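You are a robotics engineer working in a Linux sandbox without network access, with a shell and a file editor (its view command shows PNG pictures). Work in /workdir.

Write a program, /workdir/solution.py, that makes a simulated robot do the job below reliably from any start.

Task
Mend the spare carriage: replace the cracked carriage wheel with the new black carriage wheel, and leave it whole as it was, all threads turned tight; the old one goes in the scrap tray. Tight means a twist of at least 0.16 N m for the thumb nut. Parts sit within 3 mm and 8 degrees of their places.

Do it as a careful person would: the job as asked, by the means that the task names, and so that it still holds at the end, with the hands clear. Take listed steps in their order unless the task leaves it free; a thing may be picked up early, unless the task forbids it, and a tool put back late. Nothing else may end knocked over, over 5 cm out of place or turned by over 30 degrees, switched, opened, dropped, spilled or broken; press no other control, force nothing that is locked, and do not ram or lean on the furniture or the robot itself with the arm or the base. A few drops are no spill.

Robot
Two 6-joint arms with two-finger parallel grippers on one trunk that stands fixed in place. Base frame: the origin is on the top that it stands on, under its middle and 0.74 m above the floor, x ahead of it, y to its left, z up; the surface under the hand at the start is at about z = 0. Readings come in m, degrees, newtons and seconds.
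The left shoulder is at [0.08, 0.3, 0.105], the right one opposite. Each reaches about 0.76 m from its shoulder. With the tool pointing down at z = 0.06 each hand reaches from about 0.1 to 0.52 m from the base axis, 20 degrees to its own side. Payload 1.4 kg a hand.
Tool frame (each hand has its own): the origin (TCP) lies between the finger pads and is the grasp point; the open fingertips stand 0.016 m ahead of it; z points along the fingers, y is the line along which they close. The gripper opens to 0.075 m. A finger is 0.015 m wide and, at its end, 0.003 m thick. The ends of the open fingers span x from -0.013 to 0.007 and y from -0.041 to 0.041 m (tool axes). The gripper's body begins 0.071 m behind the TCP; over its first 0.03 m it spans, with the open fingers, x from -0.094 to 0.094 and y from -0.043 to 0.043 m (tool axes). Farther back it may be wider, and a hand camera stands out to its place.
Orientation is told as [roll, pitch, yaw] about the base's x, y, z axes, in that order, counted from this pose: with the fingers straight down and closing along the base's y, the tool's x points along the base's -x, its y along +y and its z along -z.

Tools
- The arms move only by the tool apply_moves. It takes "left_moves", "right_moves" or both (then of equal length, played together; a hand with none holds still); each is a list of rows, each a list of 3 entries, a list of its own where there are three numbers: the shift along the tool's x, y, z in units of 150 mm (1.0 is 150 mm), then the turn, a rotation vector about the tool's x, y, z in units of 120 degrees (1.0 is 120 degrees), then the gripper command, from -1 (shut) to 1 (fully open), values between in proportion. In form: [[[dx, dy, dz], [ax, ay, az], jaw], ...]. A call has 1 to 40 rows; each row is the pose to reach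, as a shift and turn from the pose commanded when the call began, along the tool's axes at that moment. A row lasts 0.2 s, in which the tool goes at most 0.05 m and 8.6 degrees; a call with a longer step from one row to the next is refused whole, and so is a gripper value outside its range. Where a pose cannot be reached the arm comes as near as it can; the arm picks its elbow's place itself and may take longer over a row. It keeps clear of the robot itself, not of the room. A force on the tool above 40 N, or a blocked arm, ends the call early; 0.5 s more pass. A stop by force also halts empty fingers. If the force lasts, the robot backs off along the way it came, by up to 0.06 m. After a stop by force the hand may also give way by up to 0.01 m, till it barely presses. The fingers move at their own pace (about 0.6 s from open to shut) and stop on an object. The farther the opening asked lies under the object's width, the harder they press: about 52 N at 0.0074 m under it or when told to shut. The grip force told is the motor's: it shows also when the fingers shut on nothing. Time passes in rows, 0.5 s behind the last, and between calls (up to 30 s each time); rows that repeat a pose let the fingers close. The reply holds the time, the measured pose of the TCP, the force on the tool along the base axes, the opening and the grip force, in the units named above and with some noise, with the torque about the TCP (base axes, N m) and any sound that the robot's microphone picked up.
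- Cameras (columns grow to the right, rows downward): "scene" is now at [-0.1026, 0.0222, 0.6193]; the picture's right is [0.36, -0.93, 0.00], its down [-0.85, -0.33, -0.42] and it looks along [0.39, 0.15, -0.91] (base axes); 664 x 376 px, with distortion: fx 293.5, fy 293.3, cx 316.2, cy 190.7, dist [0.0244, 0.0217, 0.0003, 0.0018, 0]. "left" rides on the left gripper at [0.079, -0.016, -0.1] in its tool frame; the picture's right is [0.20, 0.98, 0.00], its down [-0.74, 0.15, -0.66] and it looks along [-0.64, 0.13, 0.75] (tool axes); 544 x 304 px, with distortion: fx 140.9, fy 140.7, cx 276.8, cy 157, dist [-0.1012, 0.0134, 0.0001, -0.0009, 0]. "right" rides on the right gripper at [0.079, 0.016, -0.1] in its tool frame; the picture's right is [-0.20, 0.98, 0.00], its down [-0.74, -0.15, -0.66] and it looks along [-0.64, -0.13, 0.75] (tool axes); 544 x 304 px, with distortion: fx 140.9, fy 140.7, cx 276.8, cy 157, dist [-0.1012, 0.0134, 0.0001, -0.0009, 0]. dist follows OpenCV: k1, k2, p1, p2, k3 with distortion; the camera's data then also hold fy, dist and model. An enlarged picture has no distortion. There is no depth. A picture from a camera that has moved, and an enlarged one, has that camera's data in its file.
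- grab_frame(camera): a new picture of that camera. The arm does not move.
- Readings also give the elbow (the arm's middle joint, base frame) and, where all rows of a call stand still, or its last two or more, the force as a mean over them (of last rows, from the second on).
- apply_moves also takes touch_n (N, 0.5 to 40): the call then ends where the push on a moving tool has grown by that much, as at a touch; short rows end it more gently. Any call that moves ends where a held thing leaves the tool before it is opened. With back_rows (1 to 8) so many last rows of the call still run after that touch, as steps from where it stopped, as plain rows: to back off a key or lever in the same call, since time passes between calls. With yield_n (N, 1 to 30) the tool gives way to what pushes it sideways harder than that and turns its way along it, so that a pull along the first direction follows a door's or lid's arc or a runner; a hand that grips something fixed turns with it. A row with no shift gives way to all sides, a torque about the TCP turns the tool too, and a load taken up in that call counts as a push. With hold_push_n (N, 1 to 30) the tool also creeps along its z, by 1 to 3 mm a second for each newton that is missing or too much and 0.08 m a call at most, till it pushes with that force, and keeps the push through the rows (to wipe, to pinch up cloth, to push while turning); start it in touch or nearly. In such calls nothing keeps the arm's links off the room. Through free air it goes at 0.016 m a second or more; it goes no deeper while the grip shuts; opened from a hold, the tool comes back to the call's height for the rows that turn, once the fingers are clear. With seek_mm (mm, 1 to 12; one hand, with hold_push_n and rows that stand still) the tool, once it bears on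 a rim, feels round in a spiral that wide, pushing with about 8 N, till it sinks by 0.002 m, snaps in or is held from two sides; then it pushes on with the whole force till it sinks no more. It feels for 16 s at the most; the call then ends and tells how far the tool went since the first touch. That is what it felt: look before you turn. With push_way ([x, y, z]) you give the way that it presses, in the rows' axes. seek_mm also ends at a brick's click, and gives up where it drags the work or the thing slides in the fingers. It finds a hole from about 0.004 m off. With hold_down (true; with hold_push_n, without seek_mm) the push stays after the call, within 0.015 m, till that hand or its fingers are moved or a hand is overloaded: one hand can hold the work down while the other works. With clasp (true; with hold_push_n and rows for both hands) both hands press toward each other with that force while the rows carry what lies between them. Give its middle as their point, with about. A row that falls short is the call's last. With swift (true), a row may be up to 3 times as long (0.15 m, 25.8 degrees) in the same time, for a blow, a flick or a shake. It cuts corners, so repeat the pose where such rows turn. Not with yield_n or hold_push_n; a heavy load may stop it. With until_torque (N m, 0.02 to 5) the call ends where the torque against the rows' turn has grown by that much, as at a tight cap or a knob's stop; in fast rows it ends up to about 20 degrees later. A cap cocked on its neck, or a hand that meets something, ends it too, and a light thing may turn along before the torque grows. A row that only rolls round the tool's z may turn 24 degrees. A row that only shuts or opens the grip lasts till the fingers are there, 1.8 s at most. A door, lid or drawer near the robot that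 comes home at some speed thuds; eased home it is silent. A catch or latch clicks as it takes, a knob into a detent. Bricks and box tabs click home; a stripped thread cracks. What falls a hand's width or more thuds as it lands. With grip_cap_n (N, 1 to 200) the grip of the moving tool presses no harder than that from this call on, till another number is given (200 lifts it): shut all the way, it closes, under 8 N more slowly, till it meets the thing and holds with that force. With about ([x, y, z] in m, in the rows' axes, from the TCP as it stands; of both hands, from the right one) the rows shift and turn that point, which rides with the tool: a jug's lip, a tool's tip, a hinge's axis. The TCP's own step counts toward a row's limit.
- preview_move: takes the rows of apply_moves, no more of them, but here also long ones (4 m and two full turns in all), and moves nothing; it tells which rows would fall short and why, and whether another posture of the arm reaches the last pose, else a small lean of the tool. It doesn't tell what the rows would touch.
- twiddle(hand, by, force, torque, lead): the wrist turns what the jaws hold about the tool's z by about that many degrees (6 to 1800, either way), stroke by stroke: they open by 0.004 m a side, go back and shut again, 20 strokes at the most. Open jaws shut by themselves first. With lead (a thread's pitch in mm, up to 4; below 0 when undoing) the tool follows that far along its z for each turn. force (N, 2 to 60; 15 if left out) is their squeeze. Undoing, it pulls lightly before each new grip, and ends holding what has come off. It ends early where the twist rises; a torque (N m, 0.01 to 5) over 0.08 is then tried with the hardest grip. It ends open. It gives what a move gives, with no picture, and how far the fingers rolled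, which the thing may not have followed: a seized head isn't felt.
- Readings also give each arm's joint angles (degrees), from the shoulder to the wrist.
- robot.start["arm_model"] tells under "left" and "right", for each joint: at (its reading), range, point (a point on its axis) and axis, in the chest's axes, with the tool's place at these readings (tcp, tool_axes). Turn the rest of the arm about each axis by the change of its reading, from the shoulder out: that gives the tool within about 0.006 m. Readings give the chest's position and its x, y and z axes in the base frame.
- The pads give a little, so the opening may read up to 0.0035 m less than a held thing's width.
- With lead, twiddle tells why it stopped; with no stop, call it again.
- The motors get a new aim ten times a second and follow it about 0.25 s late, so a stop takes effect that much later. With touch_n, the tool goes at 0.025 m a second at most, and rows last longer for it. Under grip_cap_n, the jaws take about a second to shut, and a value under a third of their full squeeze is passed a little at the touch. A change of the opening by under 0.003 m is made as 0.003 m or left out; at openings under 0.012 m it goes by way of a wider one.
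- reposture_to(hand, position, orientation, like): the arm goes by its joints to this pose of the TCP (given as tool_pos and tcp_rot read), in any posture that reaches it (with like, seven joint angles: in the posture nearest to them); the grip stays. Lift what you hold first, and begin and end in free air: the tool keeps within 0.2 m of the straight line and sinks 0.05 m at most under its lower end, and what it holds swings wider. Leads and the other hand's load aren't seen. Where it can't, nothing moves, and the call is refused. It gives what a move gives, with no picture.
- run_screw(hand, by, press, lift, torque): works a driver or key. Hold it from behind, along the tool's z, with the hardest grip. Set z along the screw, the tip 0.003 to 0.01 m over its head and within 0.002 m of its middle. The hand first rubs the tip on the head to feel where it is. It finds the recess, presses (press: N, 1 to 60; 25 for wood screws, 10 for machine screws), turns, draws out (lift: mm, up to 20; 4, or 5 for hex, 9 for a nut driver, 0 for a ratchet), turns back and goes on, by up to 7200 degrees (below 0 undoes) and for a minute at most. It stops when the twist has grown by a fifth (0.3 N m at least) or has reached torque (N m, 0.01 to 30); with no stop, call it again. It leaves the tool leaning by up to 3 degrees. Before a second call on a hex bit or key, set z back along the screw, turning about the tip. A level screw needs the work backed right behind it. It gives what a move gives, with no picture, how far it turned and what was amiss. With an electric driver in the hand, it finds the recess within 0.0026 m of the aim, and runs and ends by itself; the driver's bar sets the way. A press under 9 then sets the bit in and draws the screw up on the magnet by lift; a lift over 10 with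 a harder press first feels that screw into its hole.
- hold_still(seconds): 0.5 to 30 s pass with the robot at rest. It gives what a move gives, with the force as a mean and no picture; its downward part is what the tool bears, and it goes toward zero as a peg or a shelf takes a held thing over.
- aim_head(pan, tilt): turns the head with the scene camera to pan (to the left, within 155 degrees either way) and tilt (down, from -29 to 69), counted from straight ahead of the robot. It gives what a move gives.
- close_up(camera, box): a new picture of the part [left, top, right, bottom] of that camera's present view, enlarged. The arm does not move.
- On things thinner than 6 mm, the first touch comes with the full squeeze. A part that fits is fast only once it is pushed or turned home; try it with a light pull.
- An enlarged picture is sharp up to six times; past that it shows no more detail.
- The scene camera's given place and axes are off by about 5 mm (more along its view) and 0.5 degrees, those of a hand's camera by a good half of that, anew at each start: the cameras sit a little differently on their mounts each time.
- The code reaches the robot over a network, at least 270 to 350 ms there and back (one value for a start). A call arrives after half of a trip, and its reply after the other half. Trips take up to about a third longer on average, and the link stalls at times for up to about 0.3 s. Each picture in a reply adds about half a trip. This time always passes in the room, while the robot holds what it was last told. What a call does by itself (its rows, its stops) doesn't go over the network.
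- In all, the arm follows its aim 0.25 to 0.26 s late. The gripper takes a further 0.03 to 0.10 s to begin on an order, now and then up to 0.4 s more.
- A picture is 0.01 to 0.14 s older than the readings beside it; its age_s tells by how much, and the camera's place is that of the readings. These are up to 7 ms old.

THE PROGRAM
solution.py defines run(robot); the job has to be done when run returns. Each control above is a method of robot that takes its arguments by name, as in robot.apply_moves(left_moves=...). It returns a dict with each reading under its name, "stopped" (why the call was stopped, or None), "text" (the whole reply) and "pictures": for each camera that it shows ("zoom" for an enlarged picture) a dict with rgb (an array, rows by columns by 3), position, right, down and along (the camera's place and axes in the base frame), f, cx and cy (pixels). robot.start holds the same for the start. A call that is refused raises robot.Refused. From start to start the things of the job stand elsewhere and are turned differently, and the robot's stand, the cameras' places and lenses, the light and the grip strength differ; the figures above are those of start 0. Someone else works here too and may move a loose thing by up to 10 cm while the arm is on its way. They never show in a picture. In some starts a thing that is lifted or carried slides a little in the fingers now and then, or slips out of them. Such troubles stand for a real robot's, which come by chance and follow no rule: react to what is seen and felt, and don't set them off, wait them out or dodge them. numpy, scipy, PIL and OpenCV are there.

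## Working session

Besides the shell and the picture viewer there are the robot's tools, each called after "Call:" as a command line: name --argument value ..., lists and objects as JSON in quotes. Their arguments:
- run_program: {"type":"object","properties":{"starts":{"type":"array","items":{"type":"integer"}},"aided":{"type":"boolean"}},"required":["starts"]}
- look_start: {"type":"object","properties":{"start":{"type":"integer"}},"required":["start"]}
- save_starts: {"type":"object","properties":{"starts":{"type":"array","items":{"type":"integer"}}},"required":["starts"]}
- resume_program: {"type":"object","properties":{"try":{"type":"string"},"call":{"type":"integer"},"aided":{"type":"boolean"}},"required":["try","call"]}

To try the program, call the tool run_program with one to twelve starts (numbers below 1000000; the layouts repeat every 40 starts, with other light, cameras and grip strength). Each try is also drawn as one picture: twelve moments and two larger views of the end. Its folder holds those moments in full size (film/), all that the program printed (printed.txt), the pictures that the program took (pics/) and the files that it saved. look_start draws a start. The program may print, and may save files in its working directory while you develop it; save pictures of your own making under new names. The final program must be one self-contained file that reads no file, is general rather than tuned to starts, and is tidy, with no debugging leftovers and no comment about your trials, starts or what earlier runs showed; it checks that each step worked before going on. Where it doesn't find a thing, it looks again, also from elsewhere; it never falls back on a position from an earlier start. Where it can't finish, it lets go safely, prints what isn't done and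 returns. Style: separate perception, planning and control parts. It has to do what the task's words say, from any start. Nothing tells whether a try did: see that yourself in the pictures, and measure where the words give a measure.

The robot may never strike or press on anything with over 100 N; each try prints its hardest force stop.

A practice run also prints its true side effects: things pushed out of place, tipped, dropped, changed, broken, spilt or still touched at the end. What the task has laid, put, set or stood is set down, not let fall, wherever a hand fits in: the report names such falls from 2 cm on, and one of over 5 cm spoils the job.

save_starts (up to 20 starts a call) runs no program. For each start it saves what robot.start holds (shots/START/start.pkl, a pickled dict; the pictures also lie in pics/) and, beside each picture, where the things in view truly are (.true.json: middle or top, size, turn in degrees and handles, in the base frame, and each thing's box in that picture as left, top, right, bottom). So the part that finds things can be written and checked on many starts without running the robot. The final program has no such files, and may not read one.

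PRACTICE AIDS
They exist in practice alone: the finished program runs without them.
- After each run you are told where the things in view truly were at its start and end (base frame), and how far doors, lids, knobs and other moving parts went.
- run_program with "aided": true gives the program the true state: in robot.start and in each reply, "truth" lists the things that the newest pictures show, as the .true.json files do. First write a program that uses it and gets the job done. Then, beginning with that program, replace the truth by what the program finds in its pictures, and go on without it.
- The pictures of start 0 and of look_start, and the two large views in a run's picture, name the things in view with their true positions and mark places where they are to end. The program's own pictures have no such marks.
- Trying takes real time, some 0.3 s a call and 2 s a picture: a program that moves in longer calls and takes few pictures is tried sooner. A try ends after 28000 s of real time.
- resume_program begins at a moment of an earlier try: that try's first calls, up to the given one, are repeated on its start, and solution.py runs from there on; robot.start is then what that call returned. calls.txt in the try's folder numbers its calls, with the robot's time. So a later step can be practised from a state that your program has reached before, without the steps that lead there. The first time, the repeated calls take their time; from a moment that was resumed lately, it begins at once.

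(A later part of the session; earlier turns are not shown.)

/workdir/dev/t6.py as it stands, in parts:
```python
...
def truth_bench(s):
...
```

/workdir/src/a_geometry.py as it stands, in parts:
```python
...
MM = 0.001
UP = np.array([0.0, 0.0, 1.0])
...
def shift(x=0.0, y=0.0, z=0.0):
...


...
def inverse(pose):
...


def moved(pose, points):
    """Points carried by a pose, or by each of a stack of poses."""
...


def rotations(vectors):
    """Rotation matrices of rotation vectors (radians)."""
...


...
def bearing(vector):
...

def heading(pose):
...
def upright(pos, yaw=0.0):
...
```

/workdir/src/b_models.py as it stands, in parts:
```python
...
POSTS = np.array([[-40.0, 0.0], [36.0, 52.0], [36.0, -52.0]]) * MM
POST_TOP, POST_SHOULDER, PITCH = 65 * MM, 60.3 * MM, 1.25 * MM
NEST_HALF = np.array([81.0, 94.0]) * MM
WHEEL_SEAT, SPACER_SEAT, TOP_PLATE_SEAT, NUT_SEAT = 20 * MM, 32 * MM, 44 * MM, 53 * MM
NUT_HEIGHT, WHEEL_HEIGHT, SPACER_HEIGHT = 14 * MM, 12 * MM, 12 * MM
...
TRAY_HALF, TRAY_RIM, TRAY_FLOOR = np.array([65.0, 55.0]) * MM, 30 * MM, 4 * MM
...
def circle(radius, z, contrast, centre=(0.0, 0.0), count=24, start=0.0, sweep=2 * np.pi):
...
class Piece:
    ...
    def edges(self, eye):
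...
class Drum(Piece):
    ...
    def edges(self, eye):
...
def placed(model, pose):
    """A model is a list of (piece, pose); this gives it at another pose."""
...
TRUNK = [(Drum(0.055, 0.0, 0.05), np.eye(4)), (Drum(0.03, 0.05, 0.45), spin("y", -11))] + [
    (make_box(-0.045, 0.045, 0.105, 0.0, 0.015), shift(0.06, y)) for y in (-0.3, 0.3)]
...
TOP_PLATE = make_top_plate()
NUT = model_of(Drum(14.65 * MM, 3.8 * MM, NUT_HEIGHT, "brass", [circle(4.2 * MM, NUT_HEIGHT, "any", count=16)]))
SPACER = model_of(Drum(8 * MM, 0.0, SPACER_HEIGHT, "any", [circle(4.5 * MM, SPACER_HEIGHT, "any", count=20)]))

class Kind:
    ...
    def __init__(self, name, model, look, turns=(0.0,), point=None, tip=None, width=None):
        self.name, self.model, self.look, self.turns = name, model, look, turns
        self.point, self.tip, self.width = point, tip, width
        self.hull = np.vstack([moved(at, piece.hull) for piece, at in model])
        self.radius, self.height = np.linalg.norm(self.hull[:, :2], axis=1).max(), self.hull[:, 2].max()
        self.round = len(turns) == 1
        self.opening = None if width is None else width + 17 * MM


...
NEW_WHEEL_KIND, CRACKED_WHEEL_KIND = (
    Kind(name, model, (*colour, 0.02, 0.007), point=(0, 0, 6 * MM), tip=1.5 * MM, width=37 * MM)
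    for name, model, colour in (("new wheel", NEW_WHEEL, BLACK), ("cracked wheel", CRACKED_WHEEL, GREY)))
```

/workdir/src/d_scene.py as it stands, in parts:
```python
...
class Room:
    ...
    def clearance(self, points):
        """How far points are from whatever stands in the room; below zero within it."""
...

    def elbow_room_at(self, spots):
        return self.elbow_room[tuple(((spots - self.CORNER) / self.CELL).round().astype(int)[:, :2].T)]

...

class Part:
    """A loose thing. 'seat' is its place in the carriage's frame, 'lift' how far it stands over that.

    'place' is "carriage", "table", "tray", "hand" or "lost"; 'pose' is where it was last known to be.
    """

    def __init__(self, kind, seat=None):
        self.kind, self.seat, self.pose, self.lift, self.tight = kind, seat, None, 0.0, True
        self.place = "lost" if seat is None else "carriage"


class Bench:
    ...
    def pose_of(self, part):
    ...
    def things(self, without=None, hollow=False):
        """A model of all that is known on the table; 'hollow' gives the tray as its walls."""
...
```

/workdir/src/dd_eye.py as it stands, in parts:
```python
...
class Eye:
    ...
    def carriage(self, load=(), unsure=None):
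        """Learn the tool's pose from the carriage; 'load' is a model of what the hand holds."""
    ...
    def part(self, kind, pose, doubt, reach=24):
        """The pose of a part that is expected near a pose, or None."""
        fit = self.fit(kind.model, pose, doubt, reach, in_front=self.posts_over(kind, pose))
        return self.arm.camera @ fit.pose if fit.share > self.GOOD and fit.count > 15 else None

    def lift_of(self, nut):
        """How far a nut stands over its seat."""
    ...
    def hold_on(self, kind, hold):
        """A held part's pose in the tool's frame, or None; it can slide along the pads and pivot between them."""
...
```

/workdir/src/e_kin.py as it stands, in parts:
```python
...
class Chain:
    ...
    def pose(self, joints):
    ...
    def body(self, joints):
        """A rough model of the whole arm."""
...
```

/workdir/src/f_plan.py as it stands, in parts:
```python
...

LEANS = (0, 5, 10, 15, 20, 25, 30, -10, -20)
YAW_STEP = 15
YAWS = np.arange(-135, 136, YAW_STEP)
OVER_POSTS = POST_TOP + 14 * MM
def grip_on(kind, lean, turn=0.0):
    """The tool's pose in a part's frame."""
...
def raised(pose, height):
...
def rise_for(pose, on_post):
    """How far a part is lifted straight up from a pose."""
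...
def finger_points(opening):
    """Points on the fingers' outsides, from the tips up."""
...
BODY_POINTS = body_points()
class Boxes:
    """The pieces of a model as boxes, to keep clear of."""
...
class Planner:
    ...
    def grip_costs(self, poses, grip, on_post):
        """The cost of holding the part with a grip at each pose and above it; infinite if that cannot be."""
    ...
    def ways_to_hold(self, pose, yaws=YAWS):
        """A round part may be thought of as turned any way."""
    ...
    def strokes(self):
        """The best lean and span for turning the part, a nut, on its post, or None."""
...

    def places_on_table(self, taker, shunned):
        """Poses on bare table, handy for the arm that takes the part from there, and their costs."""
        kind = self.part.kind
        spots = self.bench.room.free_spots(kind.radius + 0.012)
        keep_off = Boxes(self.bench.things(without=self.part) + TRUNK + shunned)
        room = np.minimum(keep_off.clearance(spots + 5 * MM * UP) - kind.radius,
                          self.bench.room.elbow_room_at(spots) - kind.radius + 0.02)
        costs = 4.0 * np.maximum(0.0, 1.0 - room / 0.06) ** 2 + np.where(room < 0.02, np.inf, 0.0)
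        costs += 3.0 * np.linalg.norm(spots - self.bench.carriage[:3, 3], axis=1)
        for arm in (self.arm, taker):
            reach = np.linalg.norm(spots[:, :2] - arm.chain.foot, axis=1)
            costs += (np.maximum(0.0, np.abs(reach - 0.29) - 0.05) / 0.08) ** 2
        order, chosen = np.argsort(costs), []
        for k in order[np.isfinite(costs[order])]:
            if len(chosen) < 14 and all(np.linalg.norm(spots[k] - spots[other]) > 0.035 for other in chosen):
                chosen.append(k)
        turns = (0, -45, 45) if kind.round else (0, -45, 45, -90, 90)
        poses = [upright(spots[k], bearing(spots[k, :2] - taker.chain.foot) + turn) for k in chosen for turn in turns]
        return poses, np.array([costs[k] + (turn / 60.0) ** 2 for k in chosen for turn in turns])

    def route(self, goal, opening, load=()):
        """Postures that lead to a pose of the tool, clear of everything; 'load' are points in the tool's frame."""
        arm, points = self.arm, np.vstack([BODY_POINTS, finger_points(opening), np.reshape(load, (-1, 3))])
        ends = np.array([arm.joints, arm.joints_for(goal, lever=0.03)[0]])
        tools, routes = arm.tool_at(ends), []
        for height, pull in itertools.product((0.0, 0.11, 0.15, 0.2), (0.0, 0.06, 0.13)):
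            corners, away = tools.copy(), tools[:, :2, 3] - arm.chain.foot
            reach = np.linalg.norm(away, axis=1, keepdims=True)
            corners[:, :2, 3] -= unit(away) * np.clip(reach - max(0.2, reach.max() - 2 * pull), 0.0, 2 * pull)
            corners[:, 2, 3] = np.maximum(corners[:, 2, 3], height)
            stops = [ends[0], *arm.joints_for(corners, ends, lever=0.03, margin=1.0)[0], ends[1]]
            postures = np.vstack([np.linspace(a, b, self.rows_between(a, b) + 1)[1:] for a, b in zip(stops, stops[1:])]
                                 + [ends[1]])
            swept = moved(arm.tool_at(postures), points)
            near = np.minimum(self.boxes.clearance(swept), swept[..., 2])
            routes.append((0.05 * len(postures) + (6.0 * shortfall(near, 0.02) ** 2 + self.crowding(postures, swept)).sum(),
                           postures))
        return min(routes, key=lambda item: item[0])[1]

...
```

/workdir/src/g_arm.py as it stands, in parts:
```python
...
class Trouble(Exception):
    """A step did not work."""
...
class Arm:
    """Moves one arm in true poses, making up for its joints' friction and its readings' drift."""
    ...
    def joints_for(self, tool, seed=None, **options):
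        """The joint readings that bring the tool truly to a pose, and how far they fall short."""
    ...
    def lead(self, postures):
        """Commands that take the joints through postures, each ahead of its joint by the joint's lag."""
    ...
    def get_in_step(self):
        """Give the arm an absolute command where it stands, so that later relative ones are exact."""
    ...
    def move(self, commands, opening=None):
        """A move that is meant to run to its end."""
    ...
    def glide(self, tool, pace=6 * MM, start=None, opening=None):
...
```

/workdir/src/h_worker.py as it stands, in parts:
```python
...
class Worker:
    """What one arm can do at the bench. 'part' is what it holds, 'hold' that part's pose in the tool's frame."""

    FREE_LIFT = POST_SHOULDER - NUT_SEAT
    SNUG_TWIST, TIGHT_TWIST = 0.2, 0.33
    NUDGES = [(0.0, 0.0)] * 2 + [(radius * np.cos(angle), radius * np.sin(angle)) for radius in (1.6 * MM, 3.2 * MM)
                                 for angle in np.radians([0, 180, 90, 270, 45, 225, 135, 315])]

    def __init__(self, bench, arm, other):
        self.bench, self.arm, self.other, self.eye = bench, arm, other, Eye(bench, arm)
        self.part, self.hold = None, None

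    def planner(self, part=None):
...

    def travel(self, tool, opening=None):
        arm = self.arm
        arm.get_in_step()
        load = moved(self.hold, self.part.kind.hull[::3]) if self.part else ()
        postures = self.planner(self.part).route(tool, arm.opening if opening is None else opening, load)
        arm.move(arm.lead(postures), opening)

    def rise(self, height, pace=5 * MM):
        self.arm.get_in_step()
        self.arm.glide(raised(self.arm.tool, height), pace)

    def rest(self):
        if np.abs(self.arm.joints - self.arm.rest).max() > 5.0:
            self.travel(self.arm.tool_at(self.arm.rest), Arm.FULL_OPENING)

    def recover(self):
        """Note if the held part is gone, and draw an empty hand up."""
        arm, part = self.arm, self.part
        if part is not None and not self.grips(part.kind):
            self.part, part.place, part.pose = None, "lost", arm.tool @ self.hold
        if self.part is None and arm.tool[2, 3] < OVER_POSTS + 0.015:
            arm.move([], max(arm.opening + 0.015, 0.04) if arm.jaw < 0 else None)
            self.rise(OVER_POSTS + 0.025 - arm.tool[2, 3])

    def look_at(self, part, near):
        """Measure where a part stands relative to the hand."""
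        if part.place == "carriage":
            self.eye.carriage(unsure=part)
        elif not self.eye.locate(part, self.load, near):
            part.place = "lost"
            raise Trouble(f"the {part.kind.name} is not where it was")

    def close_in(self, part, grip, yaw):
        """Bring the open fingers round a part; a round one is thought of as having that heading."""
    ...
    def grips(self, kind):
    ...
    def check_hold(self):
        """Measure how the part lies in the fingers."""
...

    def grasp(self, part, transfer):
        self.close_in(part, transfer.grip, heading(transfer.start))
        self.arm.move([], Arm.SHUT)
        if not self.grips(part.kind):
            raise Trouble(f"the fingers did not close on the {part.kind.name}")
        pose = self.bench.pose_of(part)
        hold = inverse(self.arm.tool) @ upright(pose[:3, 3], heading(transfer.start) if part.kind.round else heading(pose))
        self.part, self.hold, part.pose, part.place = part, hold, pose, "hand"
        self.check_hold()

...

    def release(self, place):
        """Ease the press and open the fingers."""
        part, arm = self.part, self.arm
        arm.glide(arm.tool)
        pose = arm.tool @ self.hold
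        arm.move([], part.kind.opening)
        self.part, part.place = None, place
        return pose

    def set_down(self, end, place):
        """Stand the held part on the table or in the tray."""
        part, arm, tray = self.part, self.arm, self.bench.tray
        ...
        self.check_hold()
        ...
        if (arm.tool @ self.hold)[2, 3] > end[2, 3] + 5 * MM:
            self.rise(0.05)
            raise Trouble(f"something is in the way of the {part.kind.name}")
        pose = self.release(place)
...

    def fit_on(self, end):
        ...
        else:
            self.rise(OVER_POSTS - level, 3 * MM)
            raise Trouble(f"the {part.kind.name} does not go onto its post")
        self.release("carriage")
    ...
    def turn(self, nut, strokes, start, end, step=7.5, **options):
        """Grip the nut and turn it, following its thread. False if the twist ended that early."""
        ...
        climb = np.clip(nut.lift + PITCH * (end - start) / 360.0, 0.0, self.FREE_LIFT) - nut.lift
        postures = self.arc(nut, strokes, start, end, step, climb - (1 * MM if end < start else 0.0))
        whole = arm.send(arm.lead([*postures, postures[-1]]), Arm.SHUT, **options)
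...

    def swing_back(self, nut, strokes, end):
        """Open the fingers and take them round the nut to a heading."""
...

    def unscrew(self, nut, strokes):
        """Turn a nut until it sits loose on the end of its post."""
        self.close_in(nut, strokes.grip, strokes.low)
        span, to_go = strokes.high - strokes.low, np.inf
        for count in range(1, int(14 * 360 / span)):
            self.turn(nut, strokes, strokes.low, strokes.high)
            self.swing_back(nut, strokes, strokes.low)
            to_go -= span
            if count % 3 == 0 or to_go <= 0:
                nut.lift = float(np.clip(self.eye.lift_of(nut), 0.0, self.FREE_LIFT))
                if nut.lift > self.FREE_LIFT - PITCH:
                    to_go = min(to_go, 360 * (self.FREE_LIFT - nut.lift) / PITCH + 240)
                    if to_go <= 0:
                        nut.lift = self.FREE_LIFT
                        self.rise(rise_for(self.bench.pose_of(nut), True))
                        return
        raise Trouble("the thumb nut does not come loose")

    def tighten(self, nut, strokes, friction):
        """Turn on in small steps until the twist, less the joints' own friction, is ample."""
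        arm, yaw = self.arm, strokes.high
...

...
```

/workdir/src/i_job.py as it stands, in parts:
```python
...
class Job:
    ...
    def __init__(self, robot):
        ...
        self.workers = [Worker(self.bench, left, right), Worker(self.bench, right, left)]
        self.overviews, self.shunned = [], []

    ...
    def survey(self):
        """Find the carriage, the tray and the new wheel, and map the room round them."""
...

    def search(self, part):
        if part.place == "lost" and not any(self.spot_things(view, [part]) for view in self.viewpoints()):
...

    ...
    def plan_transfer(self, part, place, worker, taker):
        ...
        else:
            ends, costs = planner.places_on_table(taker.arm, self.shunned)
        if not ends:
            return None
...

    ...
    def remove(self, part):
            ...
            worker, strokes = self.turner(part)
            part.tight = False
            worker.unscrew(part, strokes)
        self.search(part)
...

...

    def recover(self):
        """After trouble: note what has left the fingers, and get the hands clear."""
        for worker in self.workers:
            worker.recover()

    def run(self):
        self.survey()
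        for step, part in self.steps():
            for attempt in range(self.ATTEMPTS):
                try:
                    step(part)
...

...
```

View /tmp/m.png

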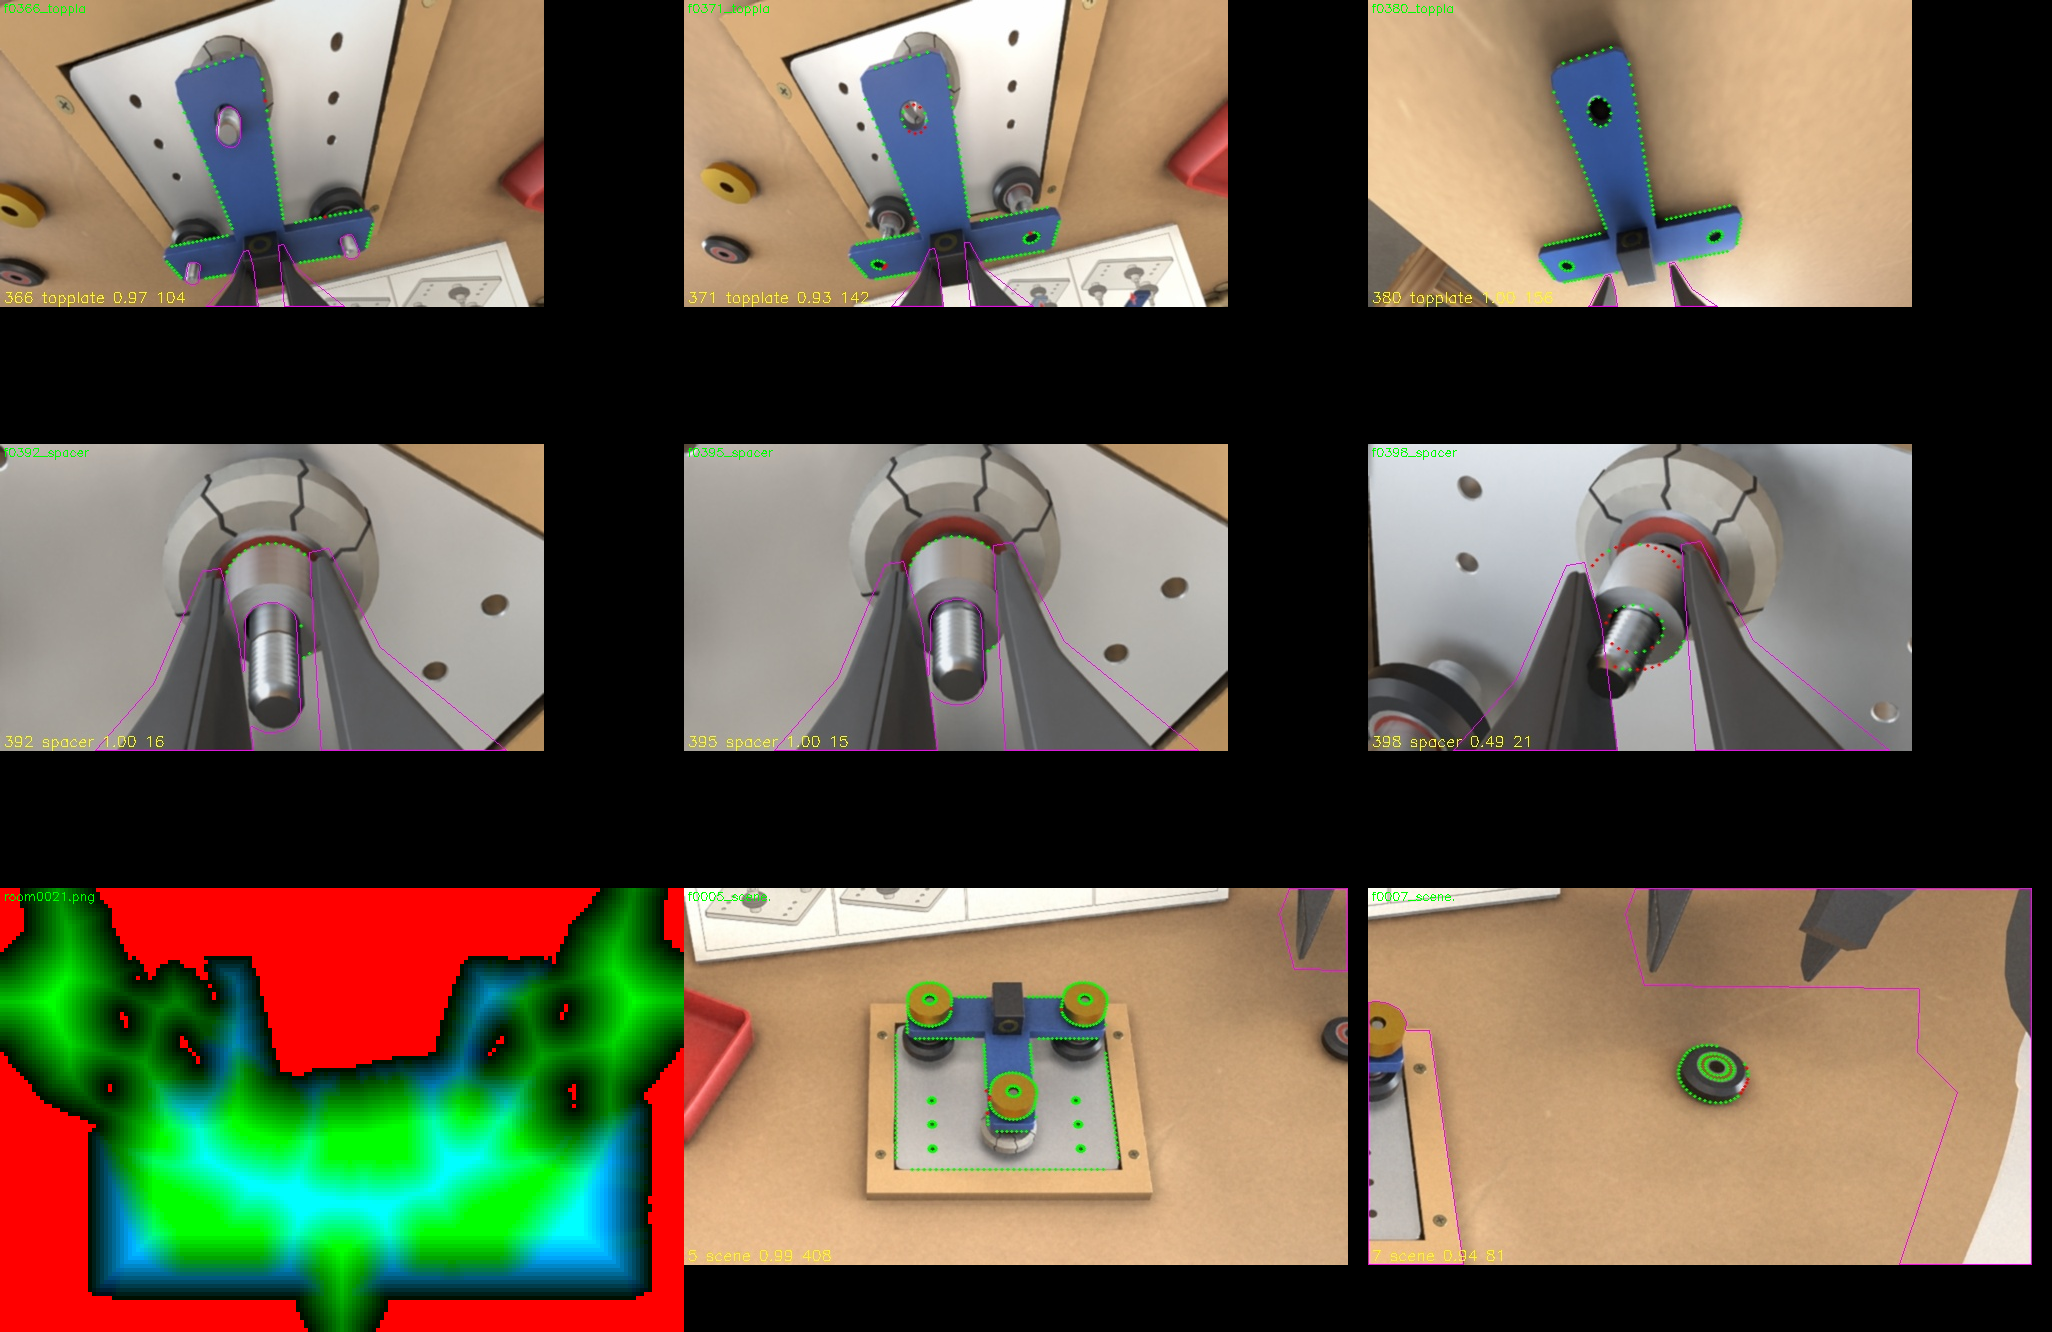

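```bash
cd /workdir/dev && cat > t8.py <<'E'
from t6 import *
for s in map(int,sys.argv[1:]):
    job=truth_bench(s); b=job.bench
    if b.tray.place=='lost': print(s,'no tray'); continue
    for n in b.nuts+[b.top_plate,b.spacer]: n.place='lost'
    w=job.workers[0]; P=w.planner(b.cracked_wheel)
    ds=[np.linalg.norm(b.tray.pose[:2,3]-x.arm.chain.foot) for x in job.workers]
    if min(ds)<.53: continue
    print(s,w.arm.side,b.tray.pose[:2,3],heading(b.tray.pose),np.round(ds,3))
    for lean in (20,25,30,35,40):
        grip=grip_on(CRACKED_WHEEL_KIND,lean)
        ends=[way for x in(0,-24,24) for y in (0,-16,16) for way in P.ways_to_hold(b.tray.pose@shift(x*MM,y*MM,TRAY_FLOOR),YAWS[4:-4])]
        tools=np.array(ends)@grip; j,short=w.arm.joints_for(tools,margin=3.); c=P.grip_costs(ends,grip,False)
        k=np.argmin(c if np.isfinite(c).any() else short); body=moved(tools[k],BODY_POINTS)
        t=P.grip_costs(P.ways_to_hold(b.pose_of(b.cracked_wheel)),grip,True).min()
        print('   lean',lean,'ok',(short<3e-4).sum(),'short %.0f'%(short[k]*1e3),'cost %.1f take %.1f'%(c[k],t),'yaw',YAWS[4:-4][k%11],'bodyz %.0f box %.0f fing %.0f'%(body[:,2].min()*1e3,P.boxes.clearance(body).min()*1e3,P.boxes.clearance(moved(tools[k],finger_points(.054))).min()*1e3),j[k].round())
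E
python3 t8.py $(seq 0 39)
```

```text
2 no tray
6 no tray
7 left [0.64 0.36] -150.0 [0.58 0.88]
   lean 20 ok 3 short 0 cost inf take 0.0 yaw -15 bodyz 57 box 47 fing -1 [ -7.  67.  24.  70.  85. -15.]
   lean 25 ok 20 short 0 cost 0.0 take 0.0 yaw 15 bodyz 47 box 39 fing 10 [-4. 57. 44. 55. 97. 15.]
   lean 30 ok 44 short 0 cost 0.0 take 0.0 yaw 15 bodyz 37 box 30 fing 10 [-5. 58. 44. 49. 98. 14.]
   lean 35 ok 61 short 0 cost 0.0 take 0.0 yaw 15 bodyz 26 box 20 fing 10 [ -4.  51.  59.  36. 100.  14.]
   lean 40 ok 69 short 0 cost 0.6 take 0.0 yaw -45 bodyz 16 box 26 fing 12 [-13.  56.  49.  47.  60. -44.]
11 left [0.62 0.23] -147.0 [0.57 0.77]
   lean 20 ok 15 short 0 cost inf take 0.0 yaw 15 bodyz 57 box 33 fing 3 [ 9. 63. 33. 65. 95. 15.]
   lean 25 ok 41 short 0 cost 0.0 take 0.0 yaw -15 bodyz 47 box 34 fing 12 [  6.  60.  38.  58.  83. -15.]
   lean 30 ok 59 short 0 cost 0.0 take 0.0 yaw -15 bodyz 37 box 29 fing 11 [  6.  52.  55.  44.  82. -14.]
   lean 35 ok 69 short 0 cost 0.0 take 0.0 yaw -15 bodyz 26 box 24 fing 10 [  5.  46.  67.  33.  80. -14.]
   lean 40 ok 77 short 0 cost 0.5 take 0.0 yaw -30 bodyz 16 box 16 fing 13 [  4.  48.  66.  32.  69. -28.]
12 left [0.59 0.39] -121.0 [0.53 0.87]
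   lean 20 ok 64 short 0 cost 0.0 take 0.0 yaw 0 bodyz 57 box 37 fing 12 [-10.  55.  47.  58.  90.   0.]
   lean 25 ok 79 short 0 cost 0.0 take 0.0 yaw 0 bodyz 47 box 32 fing 11 [-10.  48.  62.  46.  90.  -0.]
   lean 30 ok 85 short 0 cost 0.0 take 0.0 yaw -15 bodyz 37 box 23 fing 11 [-10.  46.  66.  39.  82. -14.]
   lean 35 ok 91 short 0 cost 0.0 take 0.0 yaw -15 bodyz 26 box 25 fing 13 [-12.  38.  81.  27.  80. -14.]
   lean 40 ok 91 short 0 cost 0.4 take 0.0 yaw -15 bodyz 16 box 22 fing 11 [-12.  35.  89.  18.  79. -14.]
13 left [0.58 0.46] -141.0 [0.54 0.92]
   lean 20 ok 48 short 0 cost 0.0 take 0.0 yaw 15 bodyz 57 box 42 fing 11 [-16.  60.  39.  63.  95.  15.]
   lean 25 ok 73 short 0 cost 0.0 take 0.0 yaw 15 bodyz 47 box 27 fing 11 [-17.  60.  39.  57.  97.  15.]
   lean 30 ok 81 short 0 cost 0.0 take 0.0 yaw 15 bodyz 37 box 22 fing 10 [-16.  52.  56.  44.  98.  14.]
   lean 35 ok 85 short 0 cost 0.0 take 0.0 yaw 15 bodyz 26 box 30 fing 10 [-14.  40.  77.  29. 100.  14.]
   lean 40 ok 89 short 0 cost 0.4 take 0.0 yaw 15 bodyz 16 box 27 fing 10 [-14.  37.  86.  19. 101.  14.]
14 no tray
17 left [0.59 0.44] -102.0 [0.55 0.91]
   lean 20 ok 36 short 0 cost 0.1 take 0.0 yaw -30 bodyz 57 box 52 fing 14 [-17.  58.  41.  63.  80. -30.]
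   lean 25 ok 63 short 0 cost 0.0 take 0.0 yaw 0 bodyz 47 box 35 fing 15 [-15.  52.  53.  50.  90.   0.]
   lean 30 ok 77 short 0 cost 0.0 take 0.0 yaw 0 bodyz 37 box 29 fing 14 [-15.  46.  66.  38.  90.   0.]
   lean 35 ok 81 short 0 cost 0.0 take 0.0 yaw 0 bodyz 26 box 24 fing 12 [-15.  41.  76.  28.  90.   0.]
   lean 40 ok 85 short 0 cost 0.4 take 0.0 yaw 0 bodyz 16 box 21 fing 11 [-15.  37.  85.  17.  90.   0.]
19 left [0.66 0.46] -111.0 [0.62 0.96]
   lean 20 ok 0 short 35 cost inf take 0.0 yaw 0 bodyz 57 box 47 fing -0 [-14.  77.   5.  77.  90.  -0.]
   lean 25 ok 0 short 15 cost inf take 0.0 yaw 0 bodyz 47 box 44 fing -1 [-14.  74.  12.  69.  90.  -0.]
   lean 30 ok 7 short 0 cost inf take 0.0 yaw 15 bodyz 37 box 41 fing -3 [-13.  62.  37.  53.  98.  14.]
   lean 35 ok 26 short 0 cost 0.0 take 0.0 yaw 0 bodyz 26 box 24 fing 9 [-15.  63.  37.  46.  90.  -0.]
   lean 40 ok 49 short 0 cost 0.4 take 0.0 yaw -15 bodyz 16 box 27 fing 12 [-17.  56.  52.  34.  79. -13.]
20 left [0.57 0.49] -140.0 [0.54 0.94]
   lean 20 ok 48 short 0 cost 0.0 take 0.0 yaw 15 bodyz 57 box 43 fing 11 [-20.  60.  38.  63.  95.  15.]
   lean 25 ok 71 short 0 cost 0.0 take 0.0 yaw 15 bodyz 47 box 28 fing 11 [-20.  60.  39.  57.  97.  15.]
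   lean 30 ok 81 short 0 cost 0.0 take 0.0 yaw 15 bodyz 37 box 23 fing 11 [-20.  52.  56.  44.  98.  14.]
   lean 35 ok 85 short 0 cost 0.0 take 0.0 yaw 15 bodyz 26 box 32 fing 11 [-18.  40.  77.  29. 100.  14.]
   lean 40 ok 89 short 0 cost 0.4 take 0.0 yaw 15 bodyz 16 box 28 fing 11 [-18.  37.  86.  19. 101.  14.]
29 left [0.6  0.44] -128.0 [0.56 0.91]
   lean 20 ok 26 short 0 cost 0.1 take 0.0 yaw 30 bodyz 57 box 50 fing 10 [-11.  60.  37.  65. 100.  30.]
   lean 25 ok 52 short 0 cost 0.0 take 0.0 yaw -15 bodyz 47 box 33 fing 12 [-15.  57.  45.  54.  83. -15.]
   lean 30 ok 69 short 0 cost 0.0 take 0.0 yaw -15 bodyz 37 box 29 fing 10 [-16.  49.  60.  42.  82. -14.]
   lean 35 ok 75 short 0 cost 0.1 take 0.0 yaw -30 bodyz 26 box 20 fing 14 [-17.  50.  60.  40.  71. -29.]
   lean 40 ok 79 short 0 cost 0.5 take 0.0 yaw -30 bodyz 16 box 26 fing 12 [-19.  43.  74.  28.  68. -28.]
30 left [0.68 0.39] -136.0 [0.62 0.93]
   lean 20 ok 0 short 41 cost inf take 0.0 yaw 0 bodyz 57 box 47 fing -1 [-8. 78.  5. 77. 90. -0.]
   lean 25 ok 0 short 20 cost inf take 0.0 yaw 0 bodyz 47 box 44 fing -2 [-8. 77.  5. 72. 90. -0.]
   lean 30 ok 3 short 0 cost inf take 0.0 yaw -15 bodyz 37 box 40 fing -1 [ -9.  66.  28.  57.  82. -14.]
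   lean 35 ok 17 short 0 cost 7.9 take 0.0 yaw 15 bodyz 26 box 36 fing 0 [ -5.  60.  43.  44. 100.  14.]
   lean 40 ok 38 short 0 cost 1.0 take 0.0 yaw -15 bodyz 16 box 18 fing 7 [-10.  59.  45.  36.  79. -13.]
31 left [0.69 0.34] -143.0 [0.63 0.9 ]
   lean 20 ok 0 short 47 cost inf take 0.0 yaw 0 bodyz 57 box 47 fing -2 [-4. 78.  5. 77. 90.  0.]
   lean 25 ok 0 short 25 cost inf take 0.0 yaw 0 bodyz 47 box 44 fing -2 [-4. 78.  5. 72. 90.  0.]
   lean 30 ok 1 short 0 cost inf take 0.0 yaw 0 bodyz 37 box 41 fing -3 [-4. 69. 23. 58. 90.  0.]
   lean 35 ok 16 short 0 cost 6.6 take 0.0 yaw 15 bodyz 26 box 16 fing 1 [ -0.  62.  38.  46. 100.  14.]
   lean 40 ok 33 short 0 cost 1.3 take 0.0 yaw -15 bodyz 16 box 17 fing 7 [ -6.  62.  41.  39.  79. -13.]
36 left [0.6  0.34] -160.0 [0.54 0.84]
   lean 20 ok 50 short 0 cost 0.0 take 0.0 yaw 15 bodyz 57 box 43 fing 12 [-4. 60. 38. 63. 95. 15.]
   lean 25 ok 73 short 0 cost 0.0 take 0.0 yaw 15 bodyz 47 box 29 fing 12 [-4. 60. 38. 57. 97. 15.]
   lean 30 ok 81 short 0 cost 0.0 take 0.0 yaw 15 bodyz 37 box 24 fing 12 [-4. 52. 55. 44. 98. 14.]
   lean 35 ok 83 short 0 cost 0.0 take 0.0 yaw 15 bodyz 26 box 20 fing 12 [ -3.  46.  67.  33. 100.  14.]
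   lean 40 ok 87 short 0 cost 0.4 take 0.0 yaw 15 bodyz 16 box 17 fing 12 [ -2.  37.  86.  19. 101.  14.]
37 no tray
38 left [0.59 0.39] -107.0 [0.54 0.87]
   lean 20 ok 54 short 0 cost 0.0 take 0.0 yaw 0 bodyz 57 box 39 fing 17 [-10.  58.  42.  60.  90.   0.]
   lean 25 ok 73 short 0 cost 0.0 take 0.0 yaw 0 bodyz 47 box 35 fing 15 [-10.  50.  58.  47.  90.   0.]
   lean 30 ok 85 short 0 cost 0.0 take 0.0 yaw 0 bodyz 37 box 29 fing 14 [-10.  44.  70.  36.  90.   0.]
   lean 35 ok 87 short 0 cost 0.0 take 0.0 yaw 0 bodyz 26 box 19 fing 12 [-9. 42. 74. 28. 90.  0.]
   lean 40 ok 89 short 0 cost 0.4 take 0.0 yaw -15 bodyz 16 box 21 fing 14 [-12.  39.  81.  21.  79. -14.]
```

```bash
cd /workdir && python3 - <<'E'
def sub(p,old,new,count=1):
    s=open(p).read(); assert old in s,(p,old); open(p,'w').write(s.replace(old,new) if count==0 else s.replace(old,new,count))
def between(p,a,b,new):
    s=open(p).read(); i=s.index(a); j=s.index(b,i) if b else len(s); open(p,'w').write(s[:i]+new+s[j:])
W='src/h_worker.py'
between(W,'    def travel(self','    def rest(self','''    def rise(self, height, pace=5 * MM):
        self.arm.get_in_step()
        self.arm.glide(raised(self.arm.tool, height), pace)

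    def get_clear(self):
        """Go straight up until the fingers and what they hold are free of the posts and the table."""
        tool = self.arm.tool
        points = moved(tool, finger_points(self.arm.opening)[:6])
        if self.part is not None:
            points = np.vstack([points, moved(tool @ self.hold, self.part.kind.hull)])
        over_carriage = self.bench.parts and (np.abs(moved(inverse(self.bench.carriage), points)[:, :2]) < NEST_HALF).all(1).any()
        missing = (OVER_POSTS if over_carriage else TRAY_RIM + 10 * MM) - points[:, 2].min()
        if missing > 8 * MM:
            self.rise(missing, 3 * MM)

    def travel(self, tool, opening=None):
        arm = self.arm
        self.get_clear()
        arm.get_in_step()
        load = moved(self.hold, self.part.kind.hull[::3]) if self.part else ()
        postures = self.planner(self.part).route(tool, arm.opening if opening is None else opening, load)
        arm.move(arm.lead(postures), opening)

''')
between(W,'    def recover(self','    def look_at(self','''    def recover(self):
        """Note if the held part is gone, open an empty hand, and get clear."""
        arm, part = self.arm, self.part
        if part is not None and not self.grips(part.kind):
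            self.part, part.place, part.pose = None, "lost", arm.tool @ self.hold
        if self.part is None and arm.jaw == -1.0:
            arm.move([], max(arm.opening + 0.015, 0.04))
        self.get_clear()

''')
between(W,'    def grasp(self','    def release(self','''    def pull_free(self, part):
        """Pull lightly on a part on its post; False if the carriage comes along with it."""
        arm = self.arm
        start, read = arm.tool, arm.read[2, 3]
        for height in np.array([6.0, 10.0, 14.0]) * MM:
            arm.glide(raised(start, height), 1.5 * MM)
            self.eye.carriage(unsure=part)
            if arm.tool[2, 3] > start[2, 3] + 2.5 * MM:
                return True
            if arm.read[2, 3] > read + 5 * MM:
                break
        arm.glide(start, 1.5 * MM)
        return False

    def take(self, part, transfer):
        """Grip a part and lift it clear."""
        arm, on_post = self.arm, part.place == "carriage"
        self.close_in(part, transfer.grip, heading(transfer.start))
        arm.move([], Arm.SHUT)
        if not self.grips(part.kind):
            raise Trouble(f"the fingers did not close on the {part.kind.name}")
        pose = self.bench.pose_of(part)
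        pose = upright(pose[:3, 3], heading(transfer.start if part.kind.round else pose))
        hold = self.eye.hold_on(part.kind, inverse(arm.tool) @ pose)
        if hold is None:
            raise Trouble(f"the {part.kind.name} is not seen between the fingers")
        if on_post and not self.pull_free(part):
            part.lift = max(part.lift - PITCH, 0.0)
            raise Trouble(f"the {part.kind.name} does not come off its post")
        self.part, self.hold, part.place = part, hold, "hand"
        arm.glide(raised(pose, rise_for(pose, on_post)) @ inverse(hold), 3 * MM if on_post else 5 * MM)
        self.check_hold()

''')
between(W,'    def unscrew(self','    def tighten(self','''    def unscrew(self, nut, strokes):
        """Turn a nut until it sits loose on the end of its post."""
        self.close_in(nut, strokes.grip, strokes.low)
        span, bias = strokes.high - strokes.low, self.eye.lift_of(nut) if nut.tight else 0.0
        nut.tight, to_go = False, 360 * (self.FREE_LIFT - nut.lift) / PITCH + self.RUN_OUT
        for count in range(1, int(14 * 360 / span)):
            options = {"until_torque": self.SNUG_TWIST} if to_go < 360 + self.RUN_OUT else {}
            to_go -= span if self.turn(nut, strokes, strokes.low, strokes.high, **options) else 0.5 * span
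            self.swing_back(nut, strokes, strokes.low)
            if count % 3 == 0 or to_go <= 0:
                nut.lift = float(np.clip(self.eye.lift_of(nut) - bias, 0.0, self.FREE_LIFT))
                if nut.lift < self.FREE_LIFT - 0.6 * PITCH:
                    to_go = 360 * (self.FREE_LIFT - nut.lift) / PITCH + self.RUN_OUT
            if to_go <= 0:
                nut.lift = self.FREE_LIFT
                self.rise(rise_for(self.bench.pose_of(nut), True))
                return
        raise Trouble("the thumb nut does not come loose")

''')
sub(W,"FREE_LIFT = POST_SHOULDER - NUT_SEAT","FREE_LIFT, RUN_OUT = POST_SHOULDER - NUT_SEAT, 120.0")
sub(W,"climb - (1 * MM if end < start else 0.0))","climb + np.sign(end - start) * MM)")
sub(W,'''            self.rise(0.05)
            raise Trouble(f"something''','''            raise Trouble(f"something''')
sub(W,'''            self.rise(OVER_POSTS - level, 3 * MM)
''','')
sub('src/i_job.py','''            part.tight = False
''','')
sub('src/b_models.py','60.3 * MM','60.5 * MM')
sub('src/b_models.py','''[circle(4.5 * MM, SPACER_HEIGHT, "any", count=20)]))''','''[circle(4.5 * MM, SPACER_HEIGHT, "any", count=24)], 64))''')
sub('src/b_models.py','''        self.round = len(turns) == 1
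''','''        edges = np.vstack([moved(at, piece.edges(UP)[:, :3]) for piece, at in model])
        self.footprint = edges[::max(1, len(edges) // 24)] * (1, 1, 0) + 5 * MM * UP
        self.round = len(turns) == 1
''')
sub('src/dd_eye.py','fit.count > 15 else None','fit.count > 12 else None')
P='src/f_plan.py'
sub(P,'LEANS = (0, 5, 10, 15, 20, 25, 30, -10, -20)','LEANS = (0, 5, 10, 15, 20, 25, 30, 35, 40, -10, -20)')
between(P,'    def places_on_table(self','    def route(self','''    def places_on_table(self, taker, shunned):
        """Poses on bare table, handy for the arm that takes the part from there, and their costs."""
        kind, bench = self.part.kind, self.bench
        spots = bench.room.free_spots(0.6 * kind.radius + 0.012)
        costs = 3.0 * np.linalg.norm(spots - bench.carriage[:3, 3], axis=1)
        for arm in (self.arm, taker):
            reach = np.linalg.norm(spots[:, :2] - arm.chain.foot, axis=1)
            costs += (np.maximum(0.0, np.abs(reach - 0.29) - 0.05) / 0.08) ** 2
        spots, costs = spots[costs < 10.0], costs[costs < 10.0]
        turns = np.array((0, -45, 45) if kind.round else (0, -30, 30, -60, 60, -90, 90))
        poses = np.tile(np.eye(4), (len(spots), len(turns), 1, 1))
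        poses[..., :3, :3] = rotations(np.radians(bearing(spots[:, :2] - taker.chain.foot)[:, None] + turns)[..., None] * UP)
        poses[..., :3, 3] = spots[:, None]
        points = moved(poses, kind.footprint)
        keep_off = Boxes(bench.things(without=self.part) + TRUNK + shunned)
        room = np.minimum(keep_off.clearance(points), bench.room.elbow_room_at(points) + 0.01).min(-1)
        costs = costs[:, None] + (turns / 60.0) ** 2 + 4.0 * np.maximum(0.0, 1.0 - room / 0.06) ** 2
        costs[room < 0.02] = np.inf
        chosen = []
        for k in np.argsort(costs.min(1))[:np.isfinite(costs.min(1)).sum()]:
            if len(chosen) < 14 and (np.linalg.norm(spots[chosen] - spots[k], axis=1) > 0.035).all():
                chosen.append(k)
        usable = np.isfinite(costs[chosen])
        return list(poses[chosen][usable]), costs[chosen][usable]

''')
D='src/d_scene.py'
between(D,'    def elbow_room_at(self','class Part','''    def elbow_room_at(self, points):
        """How far the bare table reaches round points."""
        cells = np.moveaxis((points - self.CORNER)[..., :2] / self.CELL, -1, 0)
        return ndimage.map_coordinates(self.elbow_room, cells, order=1)

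    def free_spots(self, radius):
        """Places on the table with that much bare table all round."""
        cells = 2 * np.argwhere(self.elbow_room[::2, ::2] > radius)
        return self.CORNER + self.CELL * np.c_[cells, np.zeros(len(cells))]


''')
J='src/i_job.py'
sub(J,'''            ends, costs = planner.places_on_table(taker.arm, self.shunned)
''','''            ends, costs = planner.places_on_table(taker.arm, self.shunned + (self.reserved if part.kind.round else []))
''')
sub(J,"self.overviews, self.shunned = [], []","self.overviews, self.shunned, self.reserved = [], [], []")
sub(J,'''    def search(self, part):''','''    def reserve_room(self):
        """Keep the small parts off the best place for the bulky top plate."""
        transfer = self.plan_transfer(self.bench.top_plate, "table", self.workers[0], self.workers[0])
        self.reserved = [] if transfer is None else placed(TOP_PLATE, transfer.end)

    def search(self, part):''')
sub(J,'''        self.survey()
''','''        self.survey()
        self.reserve_room()
''')
E
dev/build.sh dev/trace.py && cd dev && python3 t6.py 3 30 31
```

```text
3 right 2s S0/120 0:0.5, S10/120 0:0.9, S15/120 0:1.2, 15:2.4, 0:0.8, 30:3.9|15:0.9, 0:0.0|--, 0:0.0, 15:0.8, 0:0.0, 0:0.4, 0:0.6
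30 left 2s S0/120 0:0.5, S5/120 5:0.7, S10/120 5:0.9, 5:1.3, 0:0.9, 40:5.9|--, 0:0.0|40:18.1, 0:0.0, 5:0.3, 0:0.0, 5:0.1, 5:0.2
31 left 2s S0/120 0:0.5, S5/120 5:0.6, S5/120 0:0.7, 5:1.0, 0:1.0, 40:7.0|--, 15:1.4|--, 0:0.0, 5:0.1, 0:0.0, 5:0.1, 0:0.1
```

Call:
run_program --starts '[3]'

```text
start 3: the program ran to its end; ended at 1861 s after 671 calls; force stops 0; side effects: none; picture: runs/013_start3/film.png
truly, at the start (base frame, m): wheel spacer middle [0.32, -0.07, 0.014], turned -90.0 degrees; wheel spacer middle [0.32, -0.07, 0.038], turned -90.0 degrees; black carriage wheel middle [0.411, -0.322, 0.006], turned -146.0 degrees; wheel spacer middle [0.396, -0.018, 0.014], turned -90.0 degrees; wheel spacer middle [0.396, -0.018, 0.038], turned -90.0 degrees; black carriage wheel middle [0.396, -0.018, 0.026], turned -90.0 degrees; black carriage wheel middle [0.396, -0.122, 0.026], turned -90.0 degrees; top plate middle [0.358, -0.07, 0.058], turned -90.0 degrees; thumb nut middle [0.32, -0.07, 0.06], turned -90.0 degrees; thumb nut middle [0.396, -0.018, 0.06], turned -90.0 degrees; thumb nut middle [0.396, -0.122, 0.06], turned -90.0 degrees; cracked carriage wheel middle [0.32, -0.07, 0.026], turned -90.0 degrees; scrap tray top [0.393, 0.186, 0.004], turned -115.0 degrees; scrap tray middle [0.393, 0.186, 0.015], turned -115.0 degrees; carriage plate middle [0.36, -0.07, 0.032], turned -90.0 degrees; work gloves middle [0.654, 0.428, 0.013], turned -80.0 degrees
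truly, at the end (base frame, m): wheel spacer middle [0.32, -0.07, 0.014], turned -91.0 degrees; wheel spacer middle [0.32, -0.07, 0.038], turned -85.0 degrees; black carriage wheel middle [0.321, -0.07, 0.026], turned -118.0 degrees; wheel spacer middle [0.397, -0.019, 0.014], turned -91.0 degrees; wheel spacer middle [0.397, -0.019, 0.038], turned -91.0 degrees; black carriage wheel middle [0.397, -0.019, 0.026], turned -91.0 degrees; black carriage wheel middle [0.395, -0.123, 0.026], turned -91.0 degrees; top plate middle [0.357, -0.07, 0.058], turned -91.0 degrees; thumb nut middle [0.32, -0.07, 0.06], turned 150.0 degrees; thumb nut middle [0.289, -0.252, 0.007], turned 65.0 degrees; thumb nut middle [0.206, 0.007, 0.007], turned 115.0 degrees; cracked carriage wheel middle [0.383, 0.193, 0.01], turned -53.0 degrees; scrap tray top [0.393, 0.187, 0.004], turned -115.0 degrees; carriage plate middle [0.36, -0.07, 0.032], turned -91.0 degrees; scrap tray middle [0.393, 0.187, 0.015], turned -115.0 degrees; leaflet middle [0.615, -0.035, 0.133], turned -81.0 degrees
Trying again: the fingers do not get round the thumb nut
Trying again: the fingers do not get round the thumb nut
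Trying again: the fingers do not get round the thumb nut
Trying again: the fingers do not get round the thumb nut
Trying again: the fingers do not get round the thumb nut
Trying again: the fingers do not get round the thumb nut
Not done: could not install the thumb nut
```

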